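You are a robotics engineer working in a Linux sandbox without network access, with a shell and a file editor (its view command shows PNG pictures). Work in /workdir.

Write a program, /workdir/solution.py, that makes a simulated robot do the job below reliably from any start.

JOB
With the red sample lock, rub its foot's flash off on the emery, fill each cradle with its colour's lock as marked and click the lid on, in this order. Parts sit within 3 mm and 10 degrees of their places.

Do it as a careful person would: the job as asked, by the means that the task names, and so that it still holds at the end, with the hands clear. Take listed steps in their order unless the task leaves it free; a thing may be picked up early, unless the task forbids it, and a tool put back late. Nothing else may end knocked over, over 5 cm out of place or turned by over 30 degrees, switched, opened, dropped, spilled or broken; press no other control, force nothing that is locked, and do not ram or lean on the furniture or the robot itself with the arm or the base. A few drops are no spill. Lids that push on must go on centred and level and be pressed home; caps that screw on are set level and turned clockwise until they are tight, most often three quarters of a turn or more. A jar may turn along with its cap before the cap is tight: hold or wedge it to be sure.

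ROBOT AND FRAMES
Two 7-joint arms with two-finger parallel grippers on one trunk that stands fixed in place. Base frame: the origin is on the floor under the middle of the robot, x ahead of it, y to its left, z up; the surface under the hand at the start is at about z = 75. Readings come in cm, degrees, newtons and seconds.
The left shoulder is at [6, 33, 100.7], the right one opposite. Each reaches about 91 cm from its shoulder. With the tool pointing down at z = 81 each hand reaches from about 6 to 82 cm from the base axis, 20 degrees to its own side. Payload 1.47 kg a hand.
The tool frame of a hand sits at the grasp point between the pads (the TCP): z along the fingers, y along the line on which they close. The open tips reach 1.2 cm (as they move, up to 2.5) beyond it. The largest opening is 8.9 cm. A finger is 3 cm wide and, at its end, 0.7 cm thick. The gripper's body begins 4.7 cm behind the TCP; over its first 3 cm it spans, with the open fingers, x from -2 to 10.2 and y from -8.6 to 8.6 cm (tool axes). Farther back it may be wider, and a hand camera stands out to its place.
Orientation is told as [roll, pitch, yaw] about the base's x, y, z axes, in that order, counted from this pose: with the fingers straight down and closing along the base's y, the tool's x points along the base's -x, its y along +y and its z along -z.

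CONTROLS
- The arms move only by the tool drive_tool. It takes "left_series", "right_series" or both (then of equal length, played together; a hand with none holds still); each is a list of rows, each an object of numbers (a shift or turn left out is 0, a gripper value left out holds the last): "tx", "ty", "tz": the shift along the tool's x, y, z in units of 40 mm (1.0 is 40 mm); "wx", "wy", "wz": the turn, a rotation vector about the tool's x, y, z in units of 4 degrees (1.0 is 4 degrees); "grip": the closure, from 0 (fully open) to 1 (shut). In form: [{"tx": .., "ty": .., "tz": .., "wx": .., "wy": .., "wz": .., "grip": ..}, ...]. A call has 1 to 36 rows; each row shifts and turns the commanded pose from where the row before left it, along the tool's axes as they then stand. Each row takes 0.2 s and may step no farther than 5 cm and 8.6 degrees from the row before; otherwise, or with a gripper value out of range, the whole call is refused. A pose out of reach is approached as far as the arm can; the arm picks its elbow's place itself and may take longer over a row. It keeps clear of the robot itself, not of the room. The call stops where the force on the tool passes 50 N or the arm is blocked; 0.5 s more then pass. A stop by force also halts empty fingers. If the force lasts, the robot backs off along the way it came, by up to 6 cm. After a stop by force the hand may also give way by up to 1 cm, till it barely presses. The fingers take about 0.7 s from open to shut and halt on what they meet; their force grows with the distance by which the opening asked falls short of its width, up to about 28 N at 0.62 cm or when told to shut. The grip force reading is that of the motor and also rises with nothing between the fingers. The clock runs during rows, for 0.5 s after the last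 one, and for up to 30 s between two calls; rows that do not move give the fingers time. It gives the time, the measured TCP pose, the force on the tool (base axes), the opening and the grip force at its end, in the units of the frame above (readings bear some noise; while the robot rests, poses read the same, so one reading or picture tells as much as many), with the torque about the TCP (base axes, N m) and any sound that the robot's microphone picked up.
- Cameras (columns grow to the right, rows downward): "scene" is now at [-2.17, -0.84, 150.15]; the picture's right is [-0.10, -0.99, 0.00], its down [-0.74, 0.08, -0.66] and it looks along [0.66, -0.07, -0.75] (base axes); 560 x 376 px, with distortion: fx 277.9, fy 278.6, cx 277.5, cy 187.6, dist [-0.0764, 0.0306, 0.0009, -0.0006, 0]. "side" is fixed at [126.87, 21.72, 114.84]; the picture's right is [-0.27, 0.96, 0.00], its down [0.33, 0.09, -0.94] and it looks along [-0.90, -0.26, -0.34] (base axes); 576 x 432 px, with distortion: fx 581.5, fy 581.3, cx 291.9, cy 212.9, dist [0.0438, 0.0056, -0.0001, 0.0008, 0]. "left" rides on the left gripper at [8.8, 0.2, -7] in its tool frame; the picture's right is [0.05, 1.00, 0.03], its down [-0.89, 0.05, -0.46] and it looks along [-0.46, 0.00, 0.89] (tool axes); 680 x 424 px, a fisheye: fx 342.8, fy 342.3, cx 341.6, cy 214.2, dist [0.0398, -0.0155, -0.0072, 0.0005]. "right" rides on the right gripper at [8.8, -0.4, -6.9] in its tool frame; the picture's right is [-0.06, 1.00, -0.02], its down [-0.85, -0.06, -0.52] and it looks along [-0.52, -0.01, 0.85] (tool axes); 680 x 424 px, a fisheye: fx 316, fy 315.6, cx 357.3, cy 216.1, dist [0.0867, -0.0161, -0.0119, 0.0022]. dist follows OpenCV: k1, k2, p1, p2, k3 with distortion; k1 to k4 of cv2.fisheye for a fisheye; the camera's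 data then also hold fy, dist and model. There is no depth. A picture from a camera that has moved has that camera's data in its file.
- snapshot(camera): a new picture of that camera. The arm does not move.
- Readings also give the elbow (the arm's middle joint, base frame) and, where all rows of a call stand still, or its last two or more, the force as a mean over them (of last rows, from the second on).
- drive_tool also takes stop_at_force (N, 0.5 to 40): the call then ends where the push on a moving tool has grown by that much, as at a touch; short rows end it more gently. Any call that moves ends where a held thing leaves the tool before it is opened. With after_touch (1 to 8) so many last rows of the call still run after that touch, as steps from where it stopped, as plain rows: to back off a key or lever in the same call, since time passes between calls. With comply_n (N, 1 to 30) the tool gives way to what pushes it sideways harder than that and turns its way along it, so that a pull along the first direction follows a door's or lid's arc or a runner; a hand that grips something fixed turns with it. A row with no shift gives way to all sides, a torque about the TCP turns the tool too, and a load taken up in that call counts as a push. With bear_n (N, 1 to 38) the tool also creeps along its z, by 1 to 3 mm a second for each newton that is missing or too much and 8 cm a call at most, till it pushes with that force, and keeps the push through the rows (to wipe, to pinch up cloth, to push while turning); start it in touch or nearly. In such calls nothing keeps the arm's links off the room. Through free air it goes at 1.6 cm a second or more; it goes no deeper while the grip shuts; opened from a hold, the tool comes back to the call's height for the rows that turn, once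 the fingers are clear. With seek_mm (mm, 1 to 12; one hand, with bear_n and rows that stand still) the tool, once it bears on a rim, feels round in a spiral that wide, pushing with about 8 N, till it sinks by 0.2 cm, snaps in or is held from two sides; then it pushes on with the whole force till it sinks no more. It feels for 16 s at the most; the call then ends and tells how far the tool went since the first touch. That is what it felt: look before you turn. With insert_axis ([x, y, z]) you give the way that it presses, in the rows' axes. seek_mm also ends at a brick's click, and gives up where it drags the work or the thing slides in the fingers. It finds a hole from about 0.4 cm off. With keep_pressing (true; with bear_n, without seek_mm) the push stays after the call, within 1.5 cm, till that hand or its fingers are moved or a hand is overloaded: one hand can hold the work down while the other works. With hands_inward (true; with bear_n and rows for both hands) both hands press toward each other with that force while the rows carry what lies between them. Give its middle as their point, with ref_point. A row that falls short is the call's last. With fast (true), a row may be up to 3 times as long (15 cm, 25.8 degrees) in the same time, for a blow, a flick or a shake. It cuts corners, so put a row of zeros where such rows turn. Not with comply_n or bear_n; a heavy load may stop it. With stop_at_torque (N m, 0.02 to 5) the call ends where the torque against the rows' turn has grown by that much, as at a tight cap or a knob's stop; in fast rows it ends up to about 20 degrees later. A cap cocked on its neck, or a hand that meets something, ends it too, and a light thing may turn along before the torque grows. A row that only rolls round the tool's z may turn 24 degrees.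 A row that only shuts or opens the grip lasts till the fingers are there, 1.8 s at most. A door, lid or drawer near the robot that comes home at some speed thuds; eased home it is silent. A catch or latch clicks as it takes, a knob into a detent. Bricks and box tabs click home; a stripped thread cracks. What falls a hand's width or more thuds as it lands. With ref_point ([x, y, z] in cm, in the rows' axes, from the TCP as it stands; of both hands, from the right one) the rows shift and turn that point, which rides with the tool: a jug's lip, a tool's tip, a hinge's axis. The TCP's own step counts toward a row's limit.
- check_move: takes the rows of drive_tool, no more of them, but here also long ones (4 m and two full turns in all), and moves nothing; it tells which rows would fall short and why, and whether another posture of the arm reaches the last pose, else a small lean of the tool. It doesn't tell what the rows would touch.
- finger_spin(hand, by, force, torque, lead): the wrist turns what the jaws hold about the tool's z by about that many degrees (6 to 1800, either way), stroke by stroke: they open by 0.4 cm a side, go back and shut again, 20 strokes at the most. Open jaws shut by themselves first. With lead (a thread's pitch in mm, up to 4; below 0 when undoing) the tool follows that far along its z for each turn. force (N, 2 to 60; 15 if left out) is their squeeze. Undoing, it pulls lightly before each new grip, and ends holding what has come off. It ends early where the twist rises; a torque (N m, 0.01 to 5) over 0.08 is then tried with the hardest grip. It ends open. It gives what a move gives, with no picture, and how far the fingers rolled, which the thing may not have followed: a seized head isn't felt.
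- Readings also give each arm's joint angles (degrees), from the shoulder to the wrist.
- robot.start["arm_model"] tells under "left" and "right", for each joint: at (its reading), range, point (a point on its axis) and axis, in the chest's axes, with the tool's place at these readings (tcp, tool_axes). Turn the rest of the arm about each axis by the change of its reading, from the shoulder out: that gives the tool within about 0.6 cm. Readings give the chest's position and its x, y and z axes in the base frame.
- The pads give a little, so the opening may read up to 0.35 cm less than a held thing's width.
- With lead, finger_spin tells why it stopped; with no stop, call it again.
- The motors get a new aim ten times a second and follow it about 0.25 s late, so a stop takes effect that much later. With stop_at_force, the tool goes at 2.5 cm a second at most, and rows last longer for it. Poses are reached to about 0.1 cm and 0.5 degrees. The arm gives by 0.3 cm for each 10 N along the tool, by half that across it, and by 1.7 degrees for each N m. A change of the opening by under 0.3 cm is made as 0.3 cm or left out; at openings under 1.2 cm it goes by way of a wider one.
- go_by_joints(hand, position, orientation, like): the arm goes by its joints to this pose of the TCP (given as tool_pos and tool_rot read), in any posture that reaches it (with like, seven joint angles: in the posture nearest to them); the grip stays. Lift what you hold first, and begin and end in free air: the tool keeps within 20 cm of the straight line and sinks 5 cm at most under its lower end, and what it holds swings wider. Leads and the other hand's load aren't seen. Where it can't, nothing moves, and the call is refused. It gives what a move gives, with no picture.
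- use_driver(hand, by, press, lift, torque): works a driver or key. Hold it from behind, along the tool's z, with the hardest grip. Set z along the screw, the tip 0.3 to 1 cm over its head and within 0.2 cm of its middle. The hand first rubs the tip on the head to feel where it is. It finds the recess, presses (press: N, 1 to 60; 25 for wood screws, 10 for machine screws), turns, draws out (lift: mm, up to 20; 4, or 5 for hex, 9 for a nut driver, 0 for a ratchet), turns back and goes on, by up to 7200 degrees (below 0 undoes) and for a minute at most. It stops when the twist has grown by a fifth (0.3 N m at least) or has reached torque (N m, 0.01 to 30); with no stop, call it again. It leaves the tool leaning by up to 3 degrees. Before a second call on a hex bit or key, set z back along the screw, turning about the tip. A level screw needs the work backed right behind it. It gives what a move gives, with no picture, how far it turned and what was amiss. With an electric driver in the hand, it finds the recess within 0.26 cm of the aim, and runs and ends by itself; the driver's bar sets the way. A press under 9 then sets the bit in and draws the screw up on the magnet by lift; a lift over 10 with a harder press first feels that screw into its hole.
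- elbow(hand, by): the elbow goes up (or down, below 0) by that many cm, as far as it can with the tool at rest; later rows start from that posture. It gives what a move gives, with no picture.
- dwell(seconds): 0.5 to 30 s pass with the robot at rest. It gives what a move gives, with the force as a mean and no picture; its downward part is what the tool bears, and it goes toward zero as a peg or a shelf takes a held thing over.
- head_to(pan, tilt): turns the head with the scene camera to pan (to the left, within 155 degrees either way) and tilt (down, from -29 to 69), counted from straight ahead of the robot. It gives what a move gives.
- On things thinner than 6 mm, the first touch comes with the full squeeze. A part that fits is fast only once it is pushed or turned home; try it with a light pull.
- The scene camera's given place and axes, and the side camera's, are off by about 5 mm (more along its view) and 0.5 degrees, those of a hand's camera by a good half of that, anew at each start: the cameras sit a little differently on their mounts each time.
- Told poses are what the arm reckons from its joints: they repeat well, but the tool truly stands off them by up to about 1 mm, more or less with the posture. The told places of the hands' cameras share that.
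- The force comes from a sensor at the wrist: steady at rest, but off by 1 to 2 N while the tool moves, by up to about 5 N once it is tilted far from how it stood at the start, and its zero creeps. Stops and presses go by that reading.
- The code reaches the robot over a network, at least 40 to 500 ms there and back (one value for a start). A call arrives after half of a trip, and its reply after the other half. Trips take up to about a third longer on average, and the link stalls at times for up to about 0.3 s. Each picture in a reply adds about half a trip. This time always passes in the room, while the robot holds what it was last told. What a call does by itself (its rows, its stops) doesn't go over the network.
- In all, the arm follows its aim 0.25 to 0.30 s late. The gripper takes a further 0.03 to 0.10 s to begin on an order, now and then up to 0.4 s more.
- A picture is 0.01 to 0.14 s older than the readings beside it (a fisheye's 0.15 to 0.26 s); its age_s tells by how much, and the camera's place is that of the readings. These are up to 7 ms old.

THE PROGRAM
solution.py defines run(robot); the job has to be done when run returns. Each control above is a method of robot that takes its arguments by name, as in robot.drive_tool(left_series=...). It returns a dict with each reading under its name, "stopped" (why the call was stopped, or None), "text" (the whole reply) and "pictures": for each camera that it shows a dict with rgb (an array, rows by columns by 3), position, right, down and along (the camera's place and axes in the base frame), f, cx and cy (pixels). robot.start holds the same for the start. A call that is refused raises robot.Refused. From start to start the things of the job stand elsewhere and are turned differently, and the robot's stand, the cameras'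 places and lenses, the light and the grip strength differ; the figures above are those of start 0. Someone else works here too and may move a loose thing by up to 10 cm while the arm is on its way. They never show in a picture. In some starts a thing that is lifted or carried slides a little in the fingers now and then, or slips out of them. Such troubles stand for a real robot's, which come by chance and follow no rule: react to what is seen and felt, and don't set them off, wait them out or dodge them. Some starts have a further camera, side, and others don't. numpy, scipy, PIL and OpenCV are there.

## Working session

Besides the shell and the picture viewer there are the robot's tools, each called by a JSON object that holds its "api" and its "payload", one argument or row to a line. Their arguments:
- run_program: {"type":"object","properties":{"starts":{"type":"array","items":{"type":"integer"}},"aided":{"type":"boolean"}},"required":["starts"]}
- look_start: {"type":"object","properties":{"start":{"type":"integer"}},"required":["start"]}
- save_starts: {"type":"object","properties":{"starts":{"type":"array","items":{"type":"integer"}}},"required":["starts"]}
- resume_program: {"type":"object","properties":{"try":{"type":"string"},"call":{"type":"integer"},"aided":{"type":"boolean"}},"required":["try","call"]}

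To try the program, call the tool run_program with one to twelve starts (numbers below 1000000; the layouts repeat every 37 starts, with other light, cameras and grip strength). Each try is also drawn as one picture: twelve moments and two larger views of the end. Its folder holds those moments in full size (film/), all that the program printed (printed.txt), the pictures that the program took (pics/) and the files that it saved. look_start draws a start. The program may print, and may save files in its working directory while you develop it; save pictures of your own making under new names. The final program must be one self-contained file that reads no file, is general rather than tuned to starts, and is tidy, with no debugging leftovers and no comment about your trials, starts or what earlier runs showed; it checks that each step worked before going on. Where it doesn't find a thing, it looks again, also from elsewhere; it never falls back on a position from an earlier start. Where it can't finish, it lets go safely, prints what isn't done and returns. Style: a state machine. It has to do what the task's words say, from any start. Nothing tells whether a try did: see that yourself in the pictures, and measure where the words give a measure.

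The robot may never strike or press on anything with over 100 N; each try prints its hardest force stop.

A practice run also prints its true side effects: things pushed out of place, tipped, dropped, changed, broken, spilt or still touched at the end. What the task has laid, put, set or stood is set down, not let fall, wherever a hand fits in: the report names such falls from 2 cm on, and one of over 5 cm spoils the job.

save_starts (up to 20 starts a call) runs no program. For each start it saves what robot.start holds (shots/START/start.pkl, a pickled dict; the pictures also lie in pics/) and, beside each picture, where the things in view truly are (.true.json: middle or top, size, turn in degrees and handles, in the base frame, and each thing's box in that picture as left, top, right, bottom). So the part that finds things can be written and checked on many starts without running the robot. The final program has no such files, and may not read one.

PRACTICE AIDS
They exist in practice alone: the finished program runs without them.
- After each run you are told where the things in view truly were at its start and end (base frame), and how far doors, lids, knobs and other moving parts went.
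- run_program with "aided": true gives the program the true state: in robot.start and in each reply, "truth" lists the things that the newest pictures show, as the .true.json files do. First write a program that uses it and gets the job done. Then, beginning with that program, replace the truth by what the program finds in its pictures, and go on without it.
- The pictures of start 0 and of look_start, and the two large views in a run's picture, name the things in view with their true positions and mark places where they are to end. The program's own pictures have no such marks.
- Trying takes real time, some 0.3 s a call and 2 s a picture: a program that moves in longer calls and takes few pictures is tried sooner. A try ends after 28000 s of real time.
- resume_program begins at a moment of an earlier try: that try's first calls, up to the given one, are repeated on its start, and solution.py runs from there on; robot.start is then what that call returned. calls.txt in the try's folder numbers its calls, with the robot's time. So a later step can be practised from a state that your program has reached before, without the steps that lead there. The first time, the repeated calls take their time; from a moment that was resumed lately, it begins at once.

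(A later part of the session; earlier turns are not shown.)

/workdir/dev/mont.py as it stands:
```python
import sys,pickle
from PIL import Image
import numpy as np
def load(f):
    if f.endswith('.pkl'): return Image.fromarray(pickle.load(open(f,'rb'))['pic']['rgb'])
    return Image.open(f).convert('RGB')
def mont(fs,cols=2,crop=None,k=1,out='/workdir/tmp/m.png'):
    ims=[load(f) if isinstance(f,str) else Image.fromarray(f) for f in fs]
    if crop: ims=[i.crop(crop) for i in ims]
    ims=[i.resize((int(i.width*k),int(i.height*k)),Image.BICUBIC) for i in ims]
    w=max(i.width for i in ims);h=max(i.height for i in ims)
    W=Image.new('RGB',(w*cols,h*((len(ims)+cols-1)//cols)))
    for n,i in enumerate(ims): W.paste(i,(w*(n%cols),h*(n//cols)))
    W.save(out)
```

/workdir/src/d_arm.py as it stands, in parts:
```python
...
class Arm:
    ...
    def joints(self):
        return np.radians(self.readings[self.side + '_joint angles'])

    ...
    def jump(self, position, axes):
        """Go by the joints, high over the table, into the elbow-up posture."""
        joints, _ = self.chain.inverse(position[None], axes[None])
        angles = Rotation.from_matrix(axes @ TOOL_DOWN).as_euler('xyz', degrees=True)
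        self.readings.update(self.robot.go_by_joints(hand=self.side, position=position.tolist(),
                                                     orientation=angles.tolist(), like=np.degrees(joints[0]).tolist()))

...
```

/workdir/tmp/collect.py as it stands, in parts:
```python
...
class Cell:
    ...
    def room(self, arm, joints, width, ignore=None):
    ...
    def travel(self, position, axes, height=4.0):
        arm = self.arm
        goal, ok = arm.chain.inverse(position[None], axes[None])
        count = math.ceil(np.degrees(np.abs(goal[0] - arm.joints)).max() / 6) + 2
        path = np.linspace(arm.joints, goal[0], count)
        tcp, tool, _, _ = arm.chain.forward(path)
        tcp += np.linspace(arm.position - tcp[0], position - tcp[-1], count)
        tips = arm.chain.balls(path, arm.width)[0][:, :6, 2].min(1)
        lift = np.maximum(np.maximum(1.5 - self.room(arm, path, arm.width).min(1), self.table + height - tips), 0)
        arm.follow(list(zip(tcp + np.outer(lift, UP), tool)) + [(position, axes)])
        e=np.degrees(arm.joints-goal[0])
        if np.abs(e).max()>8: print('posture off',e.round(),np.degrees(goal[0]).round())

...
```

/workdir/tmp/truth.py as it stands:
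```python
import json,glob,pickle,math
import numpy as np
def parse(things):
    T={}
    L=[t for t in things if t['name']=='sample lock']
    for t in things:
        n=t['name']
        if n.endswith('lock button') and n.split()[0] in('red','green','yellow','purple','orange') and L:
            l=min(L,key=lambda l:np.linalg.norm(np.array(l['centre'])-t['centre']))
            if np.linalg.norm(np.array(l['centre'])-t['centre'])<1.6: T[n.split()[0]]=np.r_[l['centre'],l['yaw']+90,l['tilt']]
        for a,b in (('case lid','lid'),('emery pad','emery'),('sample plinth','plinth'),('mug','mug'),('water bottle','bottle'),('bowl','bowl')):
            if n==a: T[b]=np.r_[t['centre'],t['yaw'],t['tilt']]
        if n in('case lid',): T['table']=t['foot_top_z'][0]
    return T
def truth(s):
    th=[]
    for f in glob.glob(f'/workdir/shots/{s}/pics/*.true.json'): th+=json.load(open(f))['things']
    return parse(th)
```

{"api": "run_program", "payload": {
  "starts": [0,1],
  "aided": true
}}

```text
start 0: the program ran to its end; ended at 126 s after 67 calls; force stops 0; side effects: none; picture: runs/015_start0/film.png
truly, at the start (base frame, cm): sample lock middle [72.7, 15.4, 75.5], turned -62.0 degrees; sample lock middle [63.9, -7.4, 75.5], turned -120.0 degrees; sample lock middle [67.3, 3.6, 75.5], turned -180.0 degrees; sample lock middle [70.9, 7.5, 75.5], turned -125.0 degrees; sample lock middle [61.3, 1.8, 75.5], turned -38.0 degrees; case lid middle [53.4, -16.0, 76.3], turned -88.0 degrees; green lock button middle [64.9, -8.0, 75.5], slid to -0.0 (shut 0.0, open 0.4); orange lock button middle [62.0, 2.7, 75.5], slid to -0.0 (shut 0.0, open 0.4); mug middle [55.4, -37.9, 79.7], turned -157.0 degrees; yellow lock button middle [67.3, 2.4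, 75.5], slid to -0.0 (shut 0.0, open 0.4); lid middle [64.7, -48.6, 96.0], turned 83.0 degrees; sample plinth middle [75.9, -2.7, 75.9], turned -125.0 degrees; purple lock button middle [71.8, 6.9, 75.5], slid to -0.0 (shut 0.0, open 0.4); cord lock button middle [80.7, -17.2, 75.5], slid to -0.0 (shut 0.0, open 0.4); bowl middle [71.8, -38.8, 77.1], turned 60.0 degrees; water bottle middle [64.7, -48.6, 85.6], turned 83.0 degrees
truly, at the end (base frame, cm): sample lock middle [72.7, 15.4, 75.5], turned -62.0 degrees; sample lock middle [63.9, -7.4, 75.5], turned -120.0 degrees; sample lock middle [67.3, 3.6, 75.5], turned -180.0 degrees; sample lock middle [70.9, 7.5, 75.5], turned -125.0 degrees; sample lock middle [61.3, 1.8, 75.5], turned -38.0 degrees; case lid middle [53.4, -16.0, 76.3], turned -88.0 degrees; lid middle [64.7, -48.6, 96.0], turned 83.0 degrees; mug middle [55.4, -37.9, 79.7], turned -157.0 degrees; water bottle middle [64.7, -48.6, 85.6], turned 83.0 degrees
truly, parts that move: green lock button slides from 0 (shut) to 4 (open) mm: -0 at the start, -0 to -0 on the way, -0 at the end; orange lock button slides from 0 (shut) to 4 (open) mm: -0 at the start, -0 to -0 on the way, -0 at the end; yellow lock button slides from 0 (shut) to 4 (open) mm: -0 at the start, -0 to -0 on the way, -0 at the end; purple lock button slides from 0 (shut) to 4 (open) mm: -0 at the start, -0 to -0 on the way, -0 at the end; cord lock button slides from 0 (shut) to 4 (open) mm: -0 at the start, -0 to -0 on the way, -0 at the end; red lock button slides from 0 (shut) to 4 (open) mm: -0 at the start, -0 to -0 on the way, -0 at the end
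gaze [63.9 -7.8 75. ]
posture off [  6.   1. -13.  -1.  14.   2.  -5.] [ 30.  60.   0.  52.  13.  51. 143.]
posture off [-11.   2.  22.   1. -23.  -2.  10.] [ 19.  59.   0.  54.  20.  56. -65.]
posture off [ -8.   1.  16.  -1. -14.   1.   5.] [ 24.  57.   0.  53.  -0.  70. -66.]
posture off [  7.   1. -12.   0.  12.  -1.  -5.] [ 34.  55.   0.  62. -19.  51.  60.]
posture off [  6.   1. -13.  -0.  14.   1.  -5.] [ 30.  60.   0.  52.  13.  51. 143.]
posture off [  6.   1. -12.  -1.  11.   2.  -5.] [21. 56.  0. 57. -0. 67. 96.]
posture off [ 10.   1. -14.   0.  12.  -0.  -6.] [ 36.  46.   0.  74.  -0.  60. 111.]
posture off [  7.   1. -11.  -1.  10.   1.  -4.] [32. 51.  0. 65. -0. 64. 92.]
posture off [  6.   1. -11.  -0.  10.   1.  -4.] [28. 55.  0. 59. -0. 66. 88.]
posture off [  7.   1. -12.  -1.  13.   2.  -5.] [ 22.  56.   0.  60.  11.  46. 151.]
posture off [  5.   0. -10.   1.   9.  -2.  -4.] [ 31.  55.   0.  61. -21.  56.  72.]
posture off [ -5.   0.  11.   0. -10.   0.   4.] [ 21.  59.   0.  48.  -0.  73. -24.]
posture off [-13.   2.  25.   0. -26.  -1.  11.] [ 16.  57.   0.  59.  21.  56. -70.]
posture off [ -9.   2.  22.  -1. -21.   2.   7.] [  20.   62.    0.   46.   -0.   72. -100.]
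posture off [-13.   3.  26.  -1. -27.   4.  10.] [  26.   57.    0.   57.  -12.   48. -148.]
posture off [-26.   5.  35.   0. -19.  -0.  13.] [  13.   33.    0.   84.    9.   81. -155.]
posture off [-28.   4.  31.   1. -17.  -3.  11.] [   8.   25.    0.  108.   22.   57. -126.]
posture off [-14.   1.  17.  -0.  -4.   0.   3.] [24. 15.  0. 82. -0. 84.  0.]

start 1: the program ran to its end; ended at 100 s after 44 calls; force stops 0; side effects: none; picture: runs/015_start1/film.png
truly, at the start (base frame, cm): sample lock middle [42.9, 54.8, 74.8], turned -38.0 degrees; sample lock middle [41.2, 43.3, 74.8], turned -103.0 degrees; sample lock middle [38.6, 25.3, 74.8], turned -125.0 degrees; sample lock middle [42.9, 38.2, 74.8], turned -122.0 degrees; sample lock middle [43.0, 28.0, 74.8], turned -26.0 degrees; case lid middle [38.3, 14.0, 75.6], turned -57.0 degrees; lid middle [73.3, -3.1, 95.2], turned 103.0 degrees; mug middle [61.7, 0.8, 79.1], turned -171.0 degrees; water bottle middle [73.3, -3.1, 84.9], turned 103.0 degrees; bowl middle [71.4, 11.9, 76.4], turned 107.0 degrees; red lock button middle [43.6, 55.7, 74.8], slid to -0.0 (shut 0.0, open 0.4); green lock button middle [42.4, 43.1, 74.8], slid to -0.0 (shut 0.0, open 0.4); emery pad middle [52.0, 57.2, 74.9], turned -91.0 degrees; purple lock button middle [43.9, 37.6, 74.8], slid to -0.0 (shut 0.0, open 0.4); sample plinth middle [49.9, 39.5, 75.2], turned -81.0 degrees; cord lock middle [74.3, 20.9, 74.8], turned -179.0 degrees
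truly, at the end (base frame, cm): sample lock middle [42.9, 54.8, 74.8], turned -38.0 degrees; sample lock middle [41.2, 43.3, 74.8], turned -103.0 degrees; sample lock middle [38.6, 25.3, 74.8], turned -125.0 degrees; sample lock middle [42.9, 38.2, 74.8], turned -122.0 degrees; sample lock middle [43.0, 28.0, 74.8], turned -26.0 degrees; case lid middle [38.3, 7.0, 75.6], turned -56.0 degrees; green lock button middle [42.4, 43.1, 74.8], slid to -0.0 (shut 0.0, open 0.4); purple lock button middle [43.9, 37.6, 74.8], slid to -0.0 (shut 0.0, open 0.4); red lock button middle [43.6, 55.7, 74.8], slid to -0.0 (shut 0.0, open 0.4); sample plinth middle [49.9, 39.5, 75.2], turned -81.0 degrees; orange lock button middle [43.5, 29.0, 74.8], slid to -0.0 (shut 0.0, open 0.4); yellow lock button middle [39.5, 24.7, 74.8], slid to -0.0 (shut 0.0, open 0.4); emery pad middle [52.0, 57.2, 74.9], turned -91.0 degrees; springless cord lock middle [61.2, 46.4, 74.8], turned 64.0 degrees
truly, parts that move: red lock button slides from 0 (shut) to 4 (open) mm: -0 at the start, -0 to -0 on the way, -0 at the end; green lock button slides from 0 (shut) to 4 (open) mm: -0 at the start, -0 to -0 on the way, -0 at the end; purple lock button slides from 0 (shut) to 4 (open) mm: -0 at the start, -0 to -0 on the way, -0 at the end; yellow lock button slides from 0 (shut) to 4 (open) mm: -0 at the start, -0 to -0 on the way, -0 at the end; orange lock button slides from 0 (shut) to 4 (open) mm: -0 at the start, -0 to -0 on the way, -0 at the end; cord lock button slides from 0 (shut) to 4 (open) mm: -0 at the start, -0 to -0 on the way, -0 at the end
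gaze [40.  28.5 75. ]
posture off [ 26.   0. -25.   1.   9.  -1.  -6.] [  -2.    6.    0.  141.  -18.   14. -150.]
posture off [ 22.   2. -24.  -1.  10.   3.  -8.] [ -18.   23.    0.  112.   15.   61. -147.]
posture off [ 34.  -0. -34.  -0.  -2.   0.   1.] [-18.  -2.   0. 145.   0.  37. -93.]
posture off [ 34.   4. -37.  -0.  15.  -1. -11.] [-11.  20.   0. 113. -15.  64. -33.]
posture off [ 37.   4. -40.  -0.  11.   1.  -9.] [-10.  14.   0. 117.   2.  68.   4.]
posture off [ 59.   6. -58.   2.  22.  -6. -16.] [ 11.   8.   0. 137. -36.  33. 101.]
posture off [ 61.  -0. -61.   0.  -0.   0.   0.] [  1.  -0.   0. 144.   0.  36. 106.]
posture off [ 61.   2. -61.  -1.   7.   2.  -5.] [ -8.   2.   0. 141.  31.  24. 115.]
posture off [ 65.   9. -64.  -1.  24.   3. -17.] [-23.   7.   0. 137.   0.  36.  97.]
posture off [ 43.  -4. -47.  -1. -21.   2.  15.] [ 11. -12.   0. 159.   0.  33.  26.]
posture off [ 37.  -6. -44.  -1. -30.   4.  21.] [ 15. -21.   0. 167.   0.  34.  15.]
posture off [ 43.  -2. -44.  -0. -10.   1.   7.] [ -7.  -6.   0. 153.   0.  33.  83.]
posture off [ 44.  -3. -46.  -0. -15.   1.  11.] [ -1.  -8.   0. 155.   0.  33.  59.]
posture off [ 41.   7. -46.   0.  22.  -3. -15.] [-17.  19.   0. 109. -23.  59. 117.]
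posture off [ 19.  -0. -19.  -1.  -7.   2.   5.] [ 44. -16.   0. 153. -30.  41.  96.]
posture off [ 17.   0. -16.  -0.  -1.   1.   1.] [ 45.  -2.   0. 149. -33.  38. 117.]
posture off [ 50.  -9. -37.  -1. -20.   4.  20.] [  8. -26.   0. 125.   0.  81.   0.]
```

```bash
cd /workdir && python3 - <<'E'
import re
s=open('tmp/collect.py').read()
s=s.replace("""        e=np.degrees(arm.joints-goal[0])
""","""        if abs(arm.joints[2])>0.25 and self.room(arm,np.linspace(arm.joints,goal[0],9),arm.width).min()>1.2:
            t=arm.readings['time_s']; q=arm.joints[2]; arm.jump(position,axes); print('j',round(math.degrees(q)),round(arm.readings['time_s']-t,1),end=' ')
        e=np.degrees(arm.joints-goal[0])
""").replace("max()>8","max()>17")
open('tmp/collect.py','w').write(s)
E
(cat src/a_geo.py src/b_view.py; echo; echo; cat src/d_arm.py; sed -n '/^def parse/,/^    return T/p' tmp/truth.py; cat tmp/collect.py) > solution.py
python3 -c "
import sys,glob; sys.path.insert(0,'dev')
from mont import *
mont(sorted(glob.glob('runs/015_start0/*.pkl')),cols=4,k=.5)
"
```

```text
(no output)
```

View /workdir/tmp/m.png

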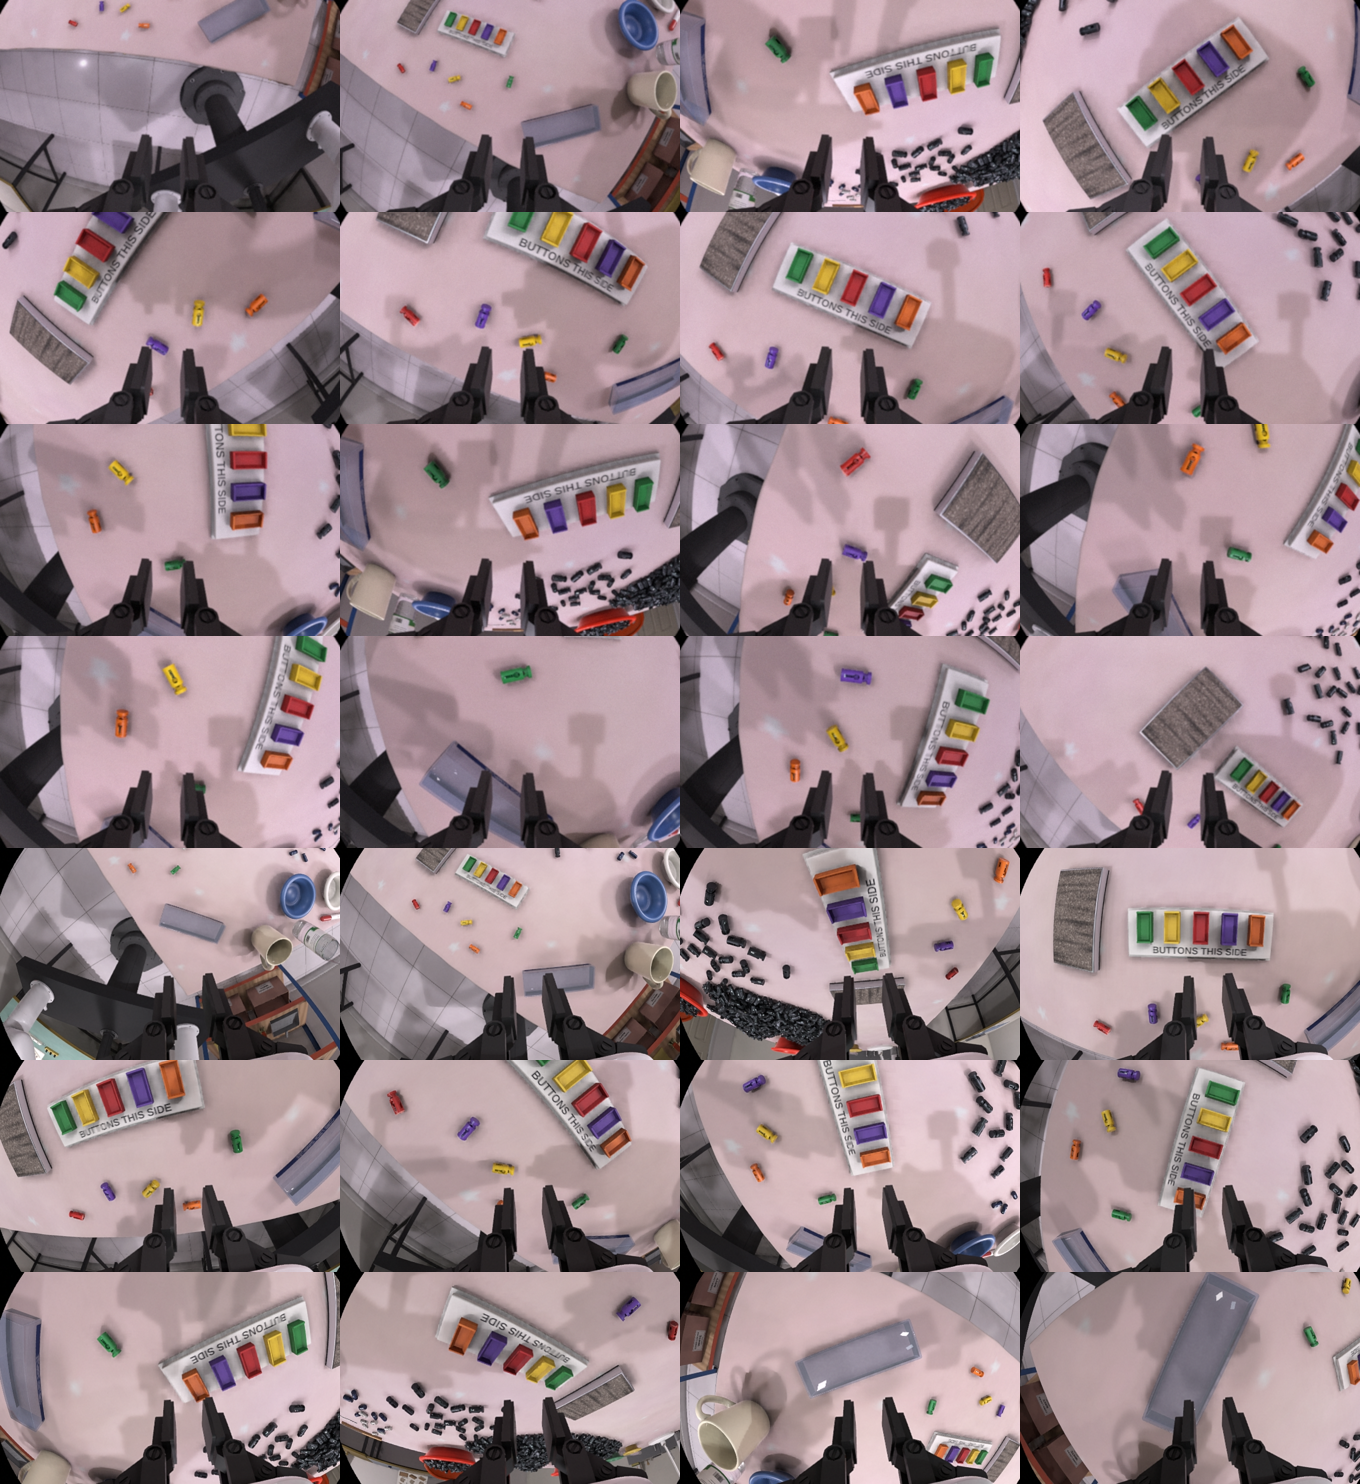

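{"api": "run_program", "payload": {
  "starts": [6,8,12,16,18,22],
  "aided": true
}}

```text
start 6: the program ran to its end; ended at 84 s after 45 calls; force stops 0; side effects: none; picture: runs/016_start6/film.png
truly, at the start (base frame, cm): sample lock middle [38.0, 37.8, 74.9], turned -43.0 degrees; sample lock middle [43.6, 24.7, 74.9], turned -56.0 degrees; sample lock middle [35.6, 18.7, 74.9], turned -161.0 degrees; sample lock middle [38.5, 30.3, 74.9], turned -121.0 degrees; sample lock middle [54.9, 18.0, 74.9], turned 39.0 degrees; case lid middle [52.6, 5.6, 75.7], turned 49.0 degrees; yellow lock button middle [36.0, 17.6, 74.9], slid to -0.0 (shut 0.0, open 0.4); orange lock button middle [54.1, 18.9, 74.9], slid to -0.0 (shut 0.0, open 0.4); green lock button middle [44.6, 25.3, 74.9], slid to -0.0 (shut 0.0, open 0.4); mug middle [59.7, -12.3, 79.3], turned -130.0 degrees; purple lock button middle [39.5, 29.7, 74.9], slid to -0.0 (shut 0.0, open 0.4); lid middle [73.3, -11.9, 95.4], turned 104.0 degrees; sample plinth middle [53.6, 31.2, 75.3], turned -70.0 degrees; bowl middle [70.7, 2.4, 76.8], turned 56.0 degrees; red lock button middle [38.8, 38.6, 74.9], slid to -0.0 (shut 0.0, open 0.4); cord lock button middle [66.3, 23.6, 74.9], slid to -0.0 (shut 0.0, open 0.4)
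truly, at the end (base frame, cm): sample lock middle [38.0, 37.8, 74.9], turned -43.0 degrees; sample lock middle [43.6, 24.7, 74.9], turned -56.0 degrees; sample lock middle [35.6, 18.7, 74.9], turned -161.0 degrees; sample lock middle [38.5, 30.3, 74.9], turned -121.0 degrees; sample lock middle [54.9, 18.0, 74.9], turned 39.0 degrees; case lid middle [52.6, 5.6, 75.7], turned 49.0 degrees; red lock button middle [38.8, 38.6, 74.9], slid to -0.0 (shut 0.0, open 0.4); purple lock button middle [39.5, 29.7, 74.9], slid to -0.0 (shut 0.0, open 0.4); green lock button middle [44.6, 25.3, 74.9], slid to -0.0 (shut 0.0, open 0.4); emery pad middle [54.3, 51.9, 75.1], turned -102.0 degrees; sample plinth middle [53.6, 31.2, 75.3], turned -70.0 degrees; yellow lock button middle [36.0, 17.6, 74.9], slid to -0.0 (shut 0.0, open 0.4)
truly, parts that move: yellow lock button slides from 0 (shut) to 4 (open) mm: -0 at the start, -0 to -0 on the way, -0 at the end; orange lock button slides from 0 (shut) to 4 (open) mm: -0 at the start, -0 to -0 on the way, -0 at the end; green lock button slides from 0 (shut) to 4 (open) mm: -0 at the start, -0 to -0 on the way, -0 at the end; purple lock button slides from 0 (shut) to 4 (open) mm: -0 at the start, -0 to -0 on the way, -0 at the end; red lock button slides from 0 (shut) to 4 (open) mm: -0 at the start, -0 to -0 on the way, -0 at the end; cord lock button slides from 0 (shut) to 4 (open) mm: -0 at the start, -0 to -0 on the way, -0 at the end
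gaze [47.5 23.7 75. ]
j -16 1.3

start 8: the program ran to its end; ended at 126 s after 73 calls; force stops 0; side effects: none; picture: runs/016_start8/film.png
truly, at the start (base frame, cm): sample lock middle [69.8, 6.6, 76.5], turned -78.0 degrees; sample lock middle [67.5, -8.4, 76.5], turned -118.0 degrees; sample lock middle [57.8, -7.9, 76.5], turned 142.0 degrees; sample lock middle [73.4, 4.4, 76.5], turned -169.0 degrees; sample lock middle [67.3, 1.7, 76.5], turned -40.0 degrees; case lid middle [51.5, -20.3, 77.3], turned 152.0 degrees; yellow lock button middle [57.1, -8.8, 76.5], slid to -0.0 (shut 0.0, open 0.4); mug middle [53.0, -47.2, 81.1], turned -162.0 degrees; lid middle [58.9, -58.8, 97.0], turned 74.0 degrees; green lock button middle [68.5, -8.9, 76.5], slid to -0.0 (shut 0.0, open 0.4)
truly, at the end (base frame, cm): sample lock middle [69.8, 6.6, 76.5], turned -78.0 degrees; sample lock middle [67.5, -8.4, 76.5], turned -118.0 degrees; sample lock middle [57.8, -7.9, 76.5], turned 142.0 degrees; sample lock middle [73.4, 4.4, 76.5], turned -169.0 degrees; sample lock middle [67.3, 1.7, 76.5], turned -40.0 degrees; case lid middle [51.5, -20.3, 77.3], turned 152.0 degrees; lid middle [58.9, -58.8, 97.0], turned 74.0 degrees; mug middle [53.0, -47.2, 81.1], turned -162.0 degrees; water bottle middle [58.9, -58.8, 86.6], turned 74.0 degrees
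truly, parts that move: yellow lock button slides from 0 (shut) to 4 (open) mm: -0 at the start, -0 to -0 on the way, -0 at the end; green lock button slides from 0 (shut) to 4 (open) mm: -0 at the start, -0 to -0 on the way, -0 at the end; orange lock button slides from 0 (shut) to 4 (open) mm: -0 at the start, -0 to -0 on the way, -0 at the end; red lock button slides from 0 (shut) to 4 (open) mm: -0 at the start, -0 to -0 on the way, -0 at the end; purple lock button slides from 0 (shut) to 4 (open) mm: -0 at the start, -0 to -0 on the way, -0 at the end; cord lock button slides from 0 (shut) to 4 (open) mm: -0 at the start, -0 to -0 on the way, -0 at the end
gaze [62.2 -9.2 75. ]
j 19 1.2 j -21 1.4 j -15 1.2 j 18 1.4 j -19 1.2 j 23 1.3 j 18 1.3

start 12: the program ran to its end; ended at 122 s after 73 calls; force stops 0; side effects: none; picture: runs/016_start12/film.png
truly, at the start (base frame, cm): sample lock middle [60.0, 10.5, 74.9], turned -73.0 degrees; sample lock middle [57.1, 6.3, 74.9], turned -114.0 degrees; sample lock middle [59.0, 2.3, 74.9], turned 138.0 degrees; sample lock middle [64.6, 3.9, 74.9], turned -179.0 degrees; sample lock middle [74.0, 9.8, 74.9], turned -15.0 degrees; case lid middle [48.8, -9.7, 75.7], turned 140.0 degrees; mug middle [42.5, -37.8, 79.4], turned 159.0 degrees; yellow lock button middle [58.3, 1.5, 74.9], slid to -0.0 (shut 0.0, open 0.4); green lock button middle [58.1, 5.8, 74.9], slid to -0.0 (shut 0.0, open 0.4); red lock button middle [61.1, 10.9, 74.9], slid to -0.0 (shut 0.0, open 0.4); bowl middle [62.1, -35.2, 76.7], turned 23.0 degrees; purple lock button middle [64.6, 2.7, 74.9], slid to -0.0 (shut 0.0, open 0.4); sample plinth middle [67.9, -2.1, 75.3], turned -128.0 degrees; lid middle [54.7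, -49.3, 95.4], turned 51.0 degrees; cord lock middle [73.6, -17.3, 74.9], turned -5.0 degrees; water bottle middle [54.7, -49.3, 85.0], turned 51.0 degrees
truly, at the end (base frame, cm): sample lock middle [60.0, 10.5, 74.9], turned -73.0 degrees; sample lock middle [57.1, 6.3, 74.9], turned -114.0 degrees; sample lock middle [59.0, 2.3, 74.9], turned 138.0 degrees; sample lock middle [64.6, 3.9, 74.9], turned -179.0 degrees; sample lock middle [74.0, 9.8, 74.9], turned -15.0 degrees; case lid middle [53.3, -15.0, 75.7], turned 139.0 degrees; lid middle [54.7, -49.3, 95.4], turned 51.0 degrees; mug middle [42.5, -37.8, 79.4], turned 159.0 degrees; water bottle middle [54.7, -49.3, 85.0], turned 51.0 degrees
truly, parts that move: yellow lock button slides from 0 (shut) to 4 (open) mm: -0 at the start, -0 to -0 on the way, -0 at the end; green lock button slides from 0 (shut) to 4 (open) mm: -0 at the start, -0 to -0 on the way, -0 at the end; red lock button slides from 0 (shut) to 4 (open) mm: -0 at the start, -0 to -0 on the way, -0 at the end; purple lock button slides from 0 (shut) to 4 (open) mm: -0 at the start, -0 to -0 on the way, -0 at the end; orange lock button slides from 0 (shut) to 4 (open) mm: -0 at the start, -0 to -0 on the way, -0 at the end; cord lock button slides from 0 (shut) to 4 (open) mm: -0 at the start, -0 to -0 on the way, -0 at the end
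gaze [56.7  0.3 75. ]
j 16 1.1 j -18 1.2 posture off [ 15.   2. -23.   1.  23.  -3. -12.] [ 38.  50.   0.  70. -23.  54.  81.]
j -21 1.2 j 15 1.2 j -14 1.1 j 21 1.2 posture off [-15.   3.  26.   1. -23.  -2.  11.] [ 17.  52.   0.  66.  23.  63. -98.]
j 24 1.3

start 16: the program ran to its end; ended at 83 s after 47 calls; force stops 0; side effects: none; picture: runs/016_start16/film.png
truly, at the start (base frame, cm): sample lock middle [43.0, 33.7, 76.0], turned -18.0 degrees; sample lock middle [46.8, 39.8, 76.0], turned -103.0 degrees; sample lock middle [48.3, 26.1, 76.0], turned -171.0 degrees; sample lock middle [52.0, 41.1, 76.0], turned -97.0 degrees; sample lock middle [51.2, 35.7, 76.0], turned 15.0 degrees; case lid middle [57.5, 12.9, 76.8], turned 129.0 degrees; mug middle [65.4, -5.9, 80.6], turned -142.0 degrees; yellow lock button middle [48.5, 24.9, 76.0], slid to -0.0 (shut 0.0, open 0.4); lid middle [76.9, -8.0, 96.5], turned 99.0 degrees; water bottle middle [76.9, -8.0, 86.1], turned 99.0 degrees; red lock button middle [43.3, 34.7, 76.0], slid to -0.0 (shut 0.0, open 0.4); bowl middle [77.9, 5.4, 77.6], turned 75.0 degrees; green lock button middle [47.9, 39.6, 76.0], slid to -0.0 (shut 0.0, open 0.4); sample plinth middle [58.8, 33.8, 76.4], turned -87.0 degrees; orange lock button middle [50.9, 36.8, 76.0], slid to -0.0 (shut 0.0, open 0.4); purple lock button middle [53.1, 41.0, 76.0], slid to -0.0 (shut 0.0, open 0.4)
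truly, at the end (base frame, cm): sample lock middle [43.0, 33.7, 76.0], turned -18.0 degrees; sample lock middle [46.8, 39.8, 76.0], turned -103.0 degrees; sample lock middle [48.3, 26.1, 76.0], turned -171.0 degrees; sample lock middle [52.0, 41.1, 76.0], turned -97.0 degrees; sample lock middle [51.2, 35.7, 76.0], turned 15.0 degrees; case lid middle [57.5, 12.9, 76.8], turned 129.0 degrees; red lock button middle [43.3, 34.7, 76.0], slid to -0.0 (shut 0.0, open 0.4); green lock button middle [47.9, 39.6, 76.0], slid to -0.0 (shut 0.0, open 0.4); orange lock button middle [50.9, 36.8, 76.0], slid to -0.0 (shut 0.0, open 0.4); purple lock button middle [53.1, 41.0, 76.0], slid to -0.0 (shut 0.0, open 0.4); yellow lock button middle [48.5, 24.9, 76.0], slid to -0.0 (shut 0.0, open 0.4); sample plinth middle [58.8, 33.8, 76.4], turned -87.0 degrees; emery pad middle [61.0, 53.6, 76.2], turned -46.0 degrees
truly, parts that move: yellow lock button slides from 0 (shut) to 4 (open) mm: -0 at the start, -0 to -0 on the way, -0 at the end; red lock button slides from 0 (shut) to 4 (open) mm: -0 at the start, -0 to -0 on the way, -0 at the end; green lock button slides from 0 (shut) to 4 (open) mm: -0 at the start, -0 to -0 on the way, -0 at the end; orange lock button slides from 0 (shut) to 4 (open) mm: -0 at the start, -0 to -0 on the way, -0 at the end; purple lock button slides from 0 (shut) to 4 (open) mm: -0 at the start, -0 to -0 on the way, -0 at the end; cord lock button slides from 0 (shut) to 4 (open) mm: -0 at the start, -0 to -0 on the way, -0 at the end
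gaze [57.5 20.1 75. ]
j -16 1.2 j -17 1.3 j 15 1.2

start 18: the program ran to its end; ended at 141 s after 74 calls; force stops 0; side effects: none; picture: runs/016_start18/film.png
truly, at the start (base frame, cm): sample lock middle [64.2, 23.1, 76.3], turned -98.0 degrees; sample lock middle [55.5, 7.9, 76.3], turned -144.0 degrees; sample lock middle [50.4, 10.8, 76.3], turned 157.0 degrees; sample lock middle [56.3, 15.7, 76.3], turned -180.0 degrees; sample lock middle [60.3, 10.7, 76.3], turned -67.0 degrees; case lid middle [49.0, -3.2, 77.2], turned -146.0 degrees; yellow lock button middle [50.0, 9.8, 76.3], slid to -0.0 (shut 0.0, open 0.4); purple lock button middle [56.3, 14.6, 76.3], slid to -0.0 (shut 0.0, open 0.4); green lock button middle [56.2, 7.0, 76.3], slid to -0.0 (shut 0.0, open 0.4); orange lock button middle [61.3, 11.1, 76.3], slid to -0.0 (shut 0.0, open 0.4); red lock button middle [65.3, 23.0, 76.3], slid to -0.0 (shut 0.0, open 0.4); mug middle [43.8, -35.1, 80.9], turned -149.0 degrees; lid middle [53.5, -42.5, 96.8], turned 63.0 degrees; sample plinth middle [68.2, 3.8, 76.8], turned -178.0 degrees; bowl middle [61.2, -31.3, 78.1], turned 29.0 degrees; water bottle middle [53.5, -42.5, 86.5], turned 63.0 degrees
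truly, at the end (base frame, cm): sample lock middle [64.2, 23.1, 76.3], turned -98.0 degrees; sample lock middle [55.5, 7.9, 76.3], turned -144.0 degrees; sample lock middle [50.4, 10.8, 76.3], turned 157.0 degrees; sample lock middle [56.3, 15.7, 76.3], turned -180.0 degrees; sample lock middle [60.3, 10.7, 76.3], turned -67.0 degrees; case lid middle [45.8, 1.2, 77.2], turned -142.0 degrees; lid middle [53.5, -42.5, 96.8], turned 63.0 degrees; mug middle [43.8, -35.1, 80.9], turned -149.0 degrees; water bottle middle [53.5, -42.5, 86.5], turned 63.0 degrees; marker pen middle [62.1, -51.7, 76.7], turned 123.0 degrees; bowl middle [61.2, -31.3, 78.1], turned 29.0 degrees
truly, parts that move: yellow lock button slides from 0 (shut) to 4 (open) mm: -0 at the start, -0 to -0 on the way, -0 at the end; purple lock button slides from 0 (shut) to 4 (open) mm: -0 at the start, -0 to -0 on the way, -0 at the end; green lock button slides from 0 (shut) to 4 (open) mm: -0 at the start, -0 to -0 on the way, -0 at the end; orange lock button slides from 0 (shut) to 4 (open) mm: -0 at the start, -0 to -0 on the way, -0 at the end; red lock button slides from 0 (shut) to 4 (open) mm: -0 at the start, -0 to -0 on the way, -0 at the end; cord lock button slides from 0 (shut) to 4 (open) mm: -0 at the start, -0 to -0 on the way, -0 at the end
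gaze [58.  -1.5 75. ]
j 21 1.5 j -18 1.3 j -22 1.5 j -15 1.3 j 31 1.5 j -20 1.3 j 18 1.4 j 22 1.3

start 22: the program ran to its end; ended at 77 s after 46 calls; force stops 0; side effects: none; picture: runs/016_start22/film.png
truly, at the start (base frame, cm): sample lock middle [42.4, 38.5, 75.5], turned -15.0 degrees; sample lock middle [42.8, 31.0, 75.5], turned -43.0 degrees; sample lock middle [44.7, 17.4, 75.5], turned 178.0 degrees; sample lock middle [39.2, 33.6, 75.5], turned -104.0 degrees; sample lock middle [50.3, 43.1, 75.5], turned -16.0 degrees; case lid middle [53.5, 13.4, 76.4], turned -68.0 degrees; yellow lock button middle [44.6, 16.2, 75.5], slid to -0.0 (shut 0.0, open 0.4); mug middle [65.4, -4.0, 79.7], turned -79.0 degrees; red lock button middle [42.6, 39.6, 75.5], slid to -0.0 (shut 0.0, open 0.4); orange lock button middle [50.6, 44.2, 75.5], slid to -0.0 (shut 0.0, open 0.4); purple lock button middle [40.3, 33.3, 75.5], slid to -0.0 (shut 0.0, open 0.4); lid middle [75.1, -10.5, 96.0], turned 79.0 degrees; green lock button middle [43.5, 31.9, 75.5], slid to -0.0 (shut 0.0, open 0.4); sample plinth middle [56.0, 33.3, 76.0], turned -146.0 degrees; water bottle middle [75.1, -10.5, 85.7], turned 79.0 degrees; emery pad middle [61.6, 47.9, 75.7], turned -78.0 degrees
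truly, at the end (base frame, cm): sample lock middle [42.4, 38.5, 75.5], turned -15.0 degrees; sample lock middle [42.8, 31.0, 75.5], turned -43.0 degrees; sample lock middle [44.7, 17.4, 75.5], turned 178.0 degrees; sample lock middle [39.2, 33.6, 75.5], turned -104.0 degrees; sample lock middle [50.3, 43.1, 75.5], turned -16.0 degrees; case lid middle [53.5, 13.4, 76.4], turned -68.0 degrees; red lock button middle [42.6, 39.6, 75.5], slid to -0.0 (shut 0.0, open 0.4); purple lock button middle [40.3, 33.3, 75.5], slid to -0.0 (shut 0.0, open 0.4); green lock button middle [43.5, 31.9, 75.5], slid to -0.0 (shut 0.0, open 0.4); orange lock button middle [50.6, 44.2, 75.5], slid to -0.0 (shut 0.0, open 0.4); sample plinth middle [56.0, 33.3, 76.0], turned -146.0 degrees; emery pad middle [61.6, 47.9, 75.7], turned -78.0 degrees
truly, parts that move: yellow lock button slides from 0 (shut) to 4 (open) mm: -0 at the start, -0 to -0 on the way, -0 at the end; red lock button slides from 0 (shut) to 4 (open) mm: -0 at the start, -0 to -0 on the way, -0 at the end; orange lock button slides from 0 (shut) to 4 (open) mm: -0 at the start, -0 to -0 on the way, -0 at the end; purple lock button slides from 0 (shut) to 4 (open) mm: -0 at the start, -0 to -0 on the way, -0 at the end; green lock button slides from 0 (shut) to 4 (open) mm: -0 at the start, -0 to -0 on the way, -0 at the end; cord lock button slides from 0 (shut) to 4 (open) mm: -0 at the start, -0 to -0 on the way, -0 at the end
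gaze [52.3 25.8 75. ]
j -18 1.2 j -16 1.1
```

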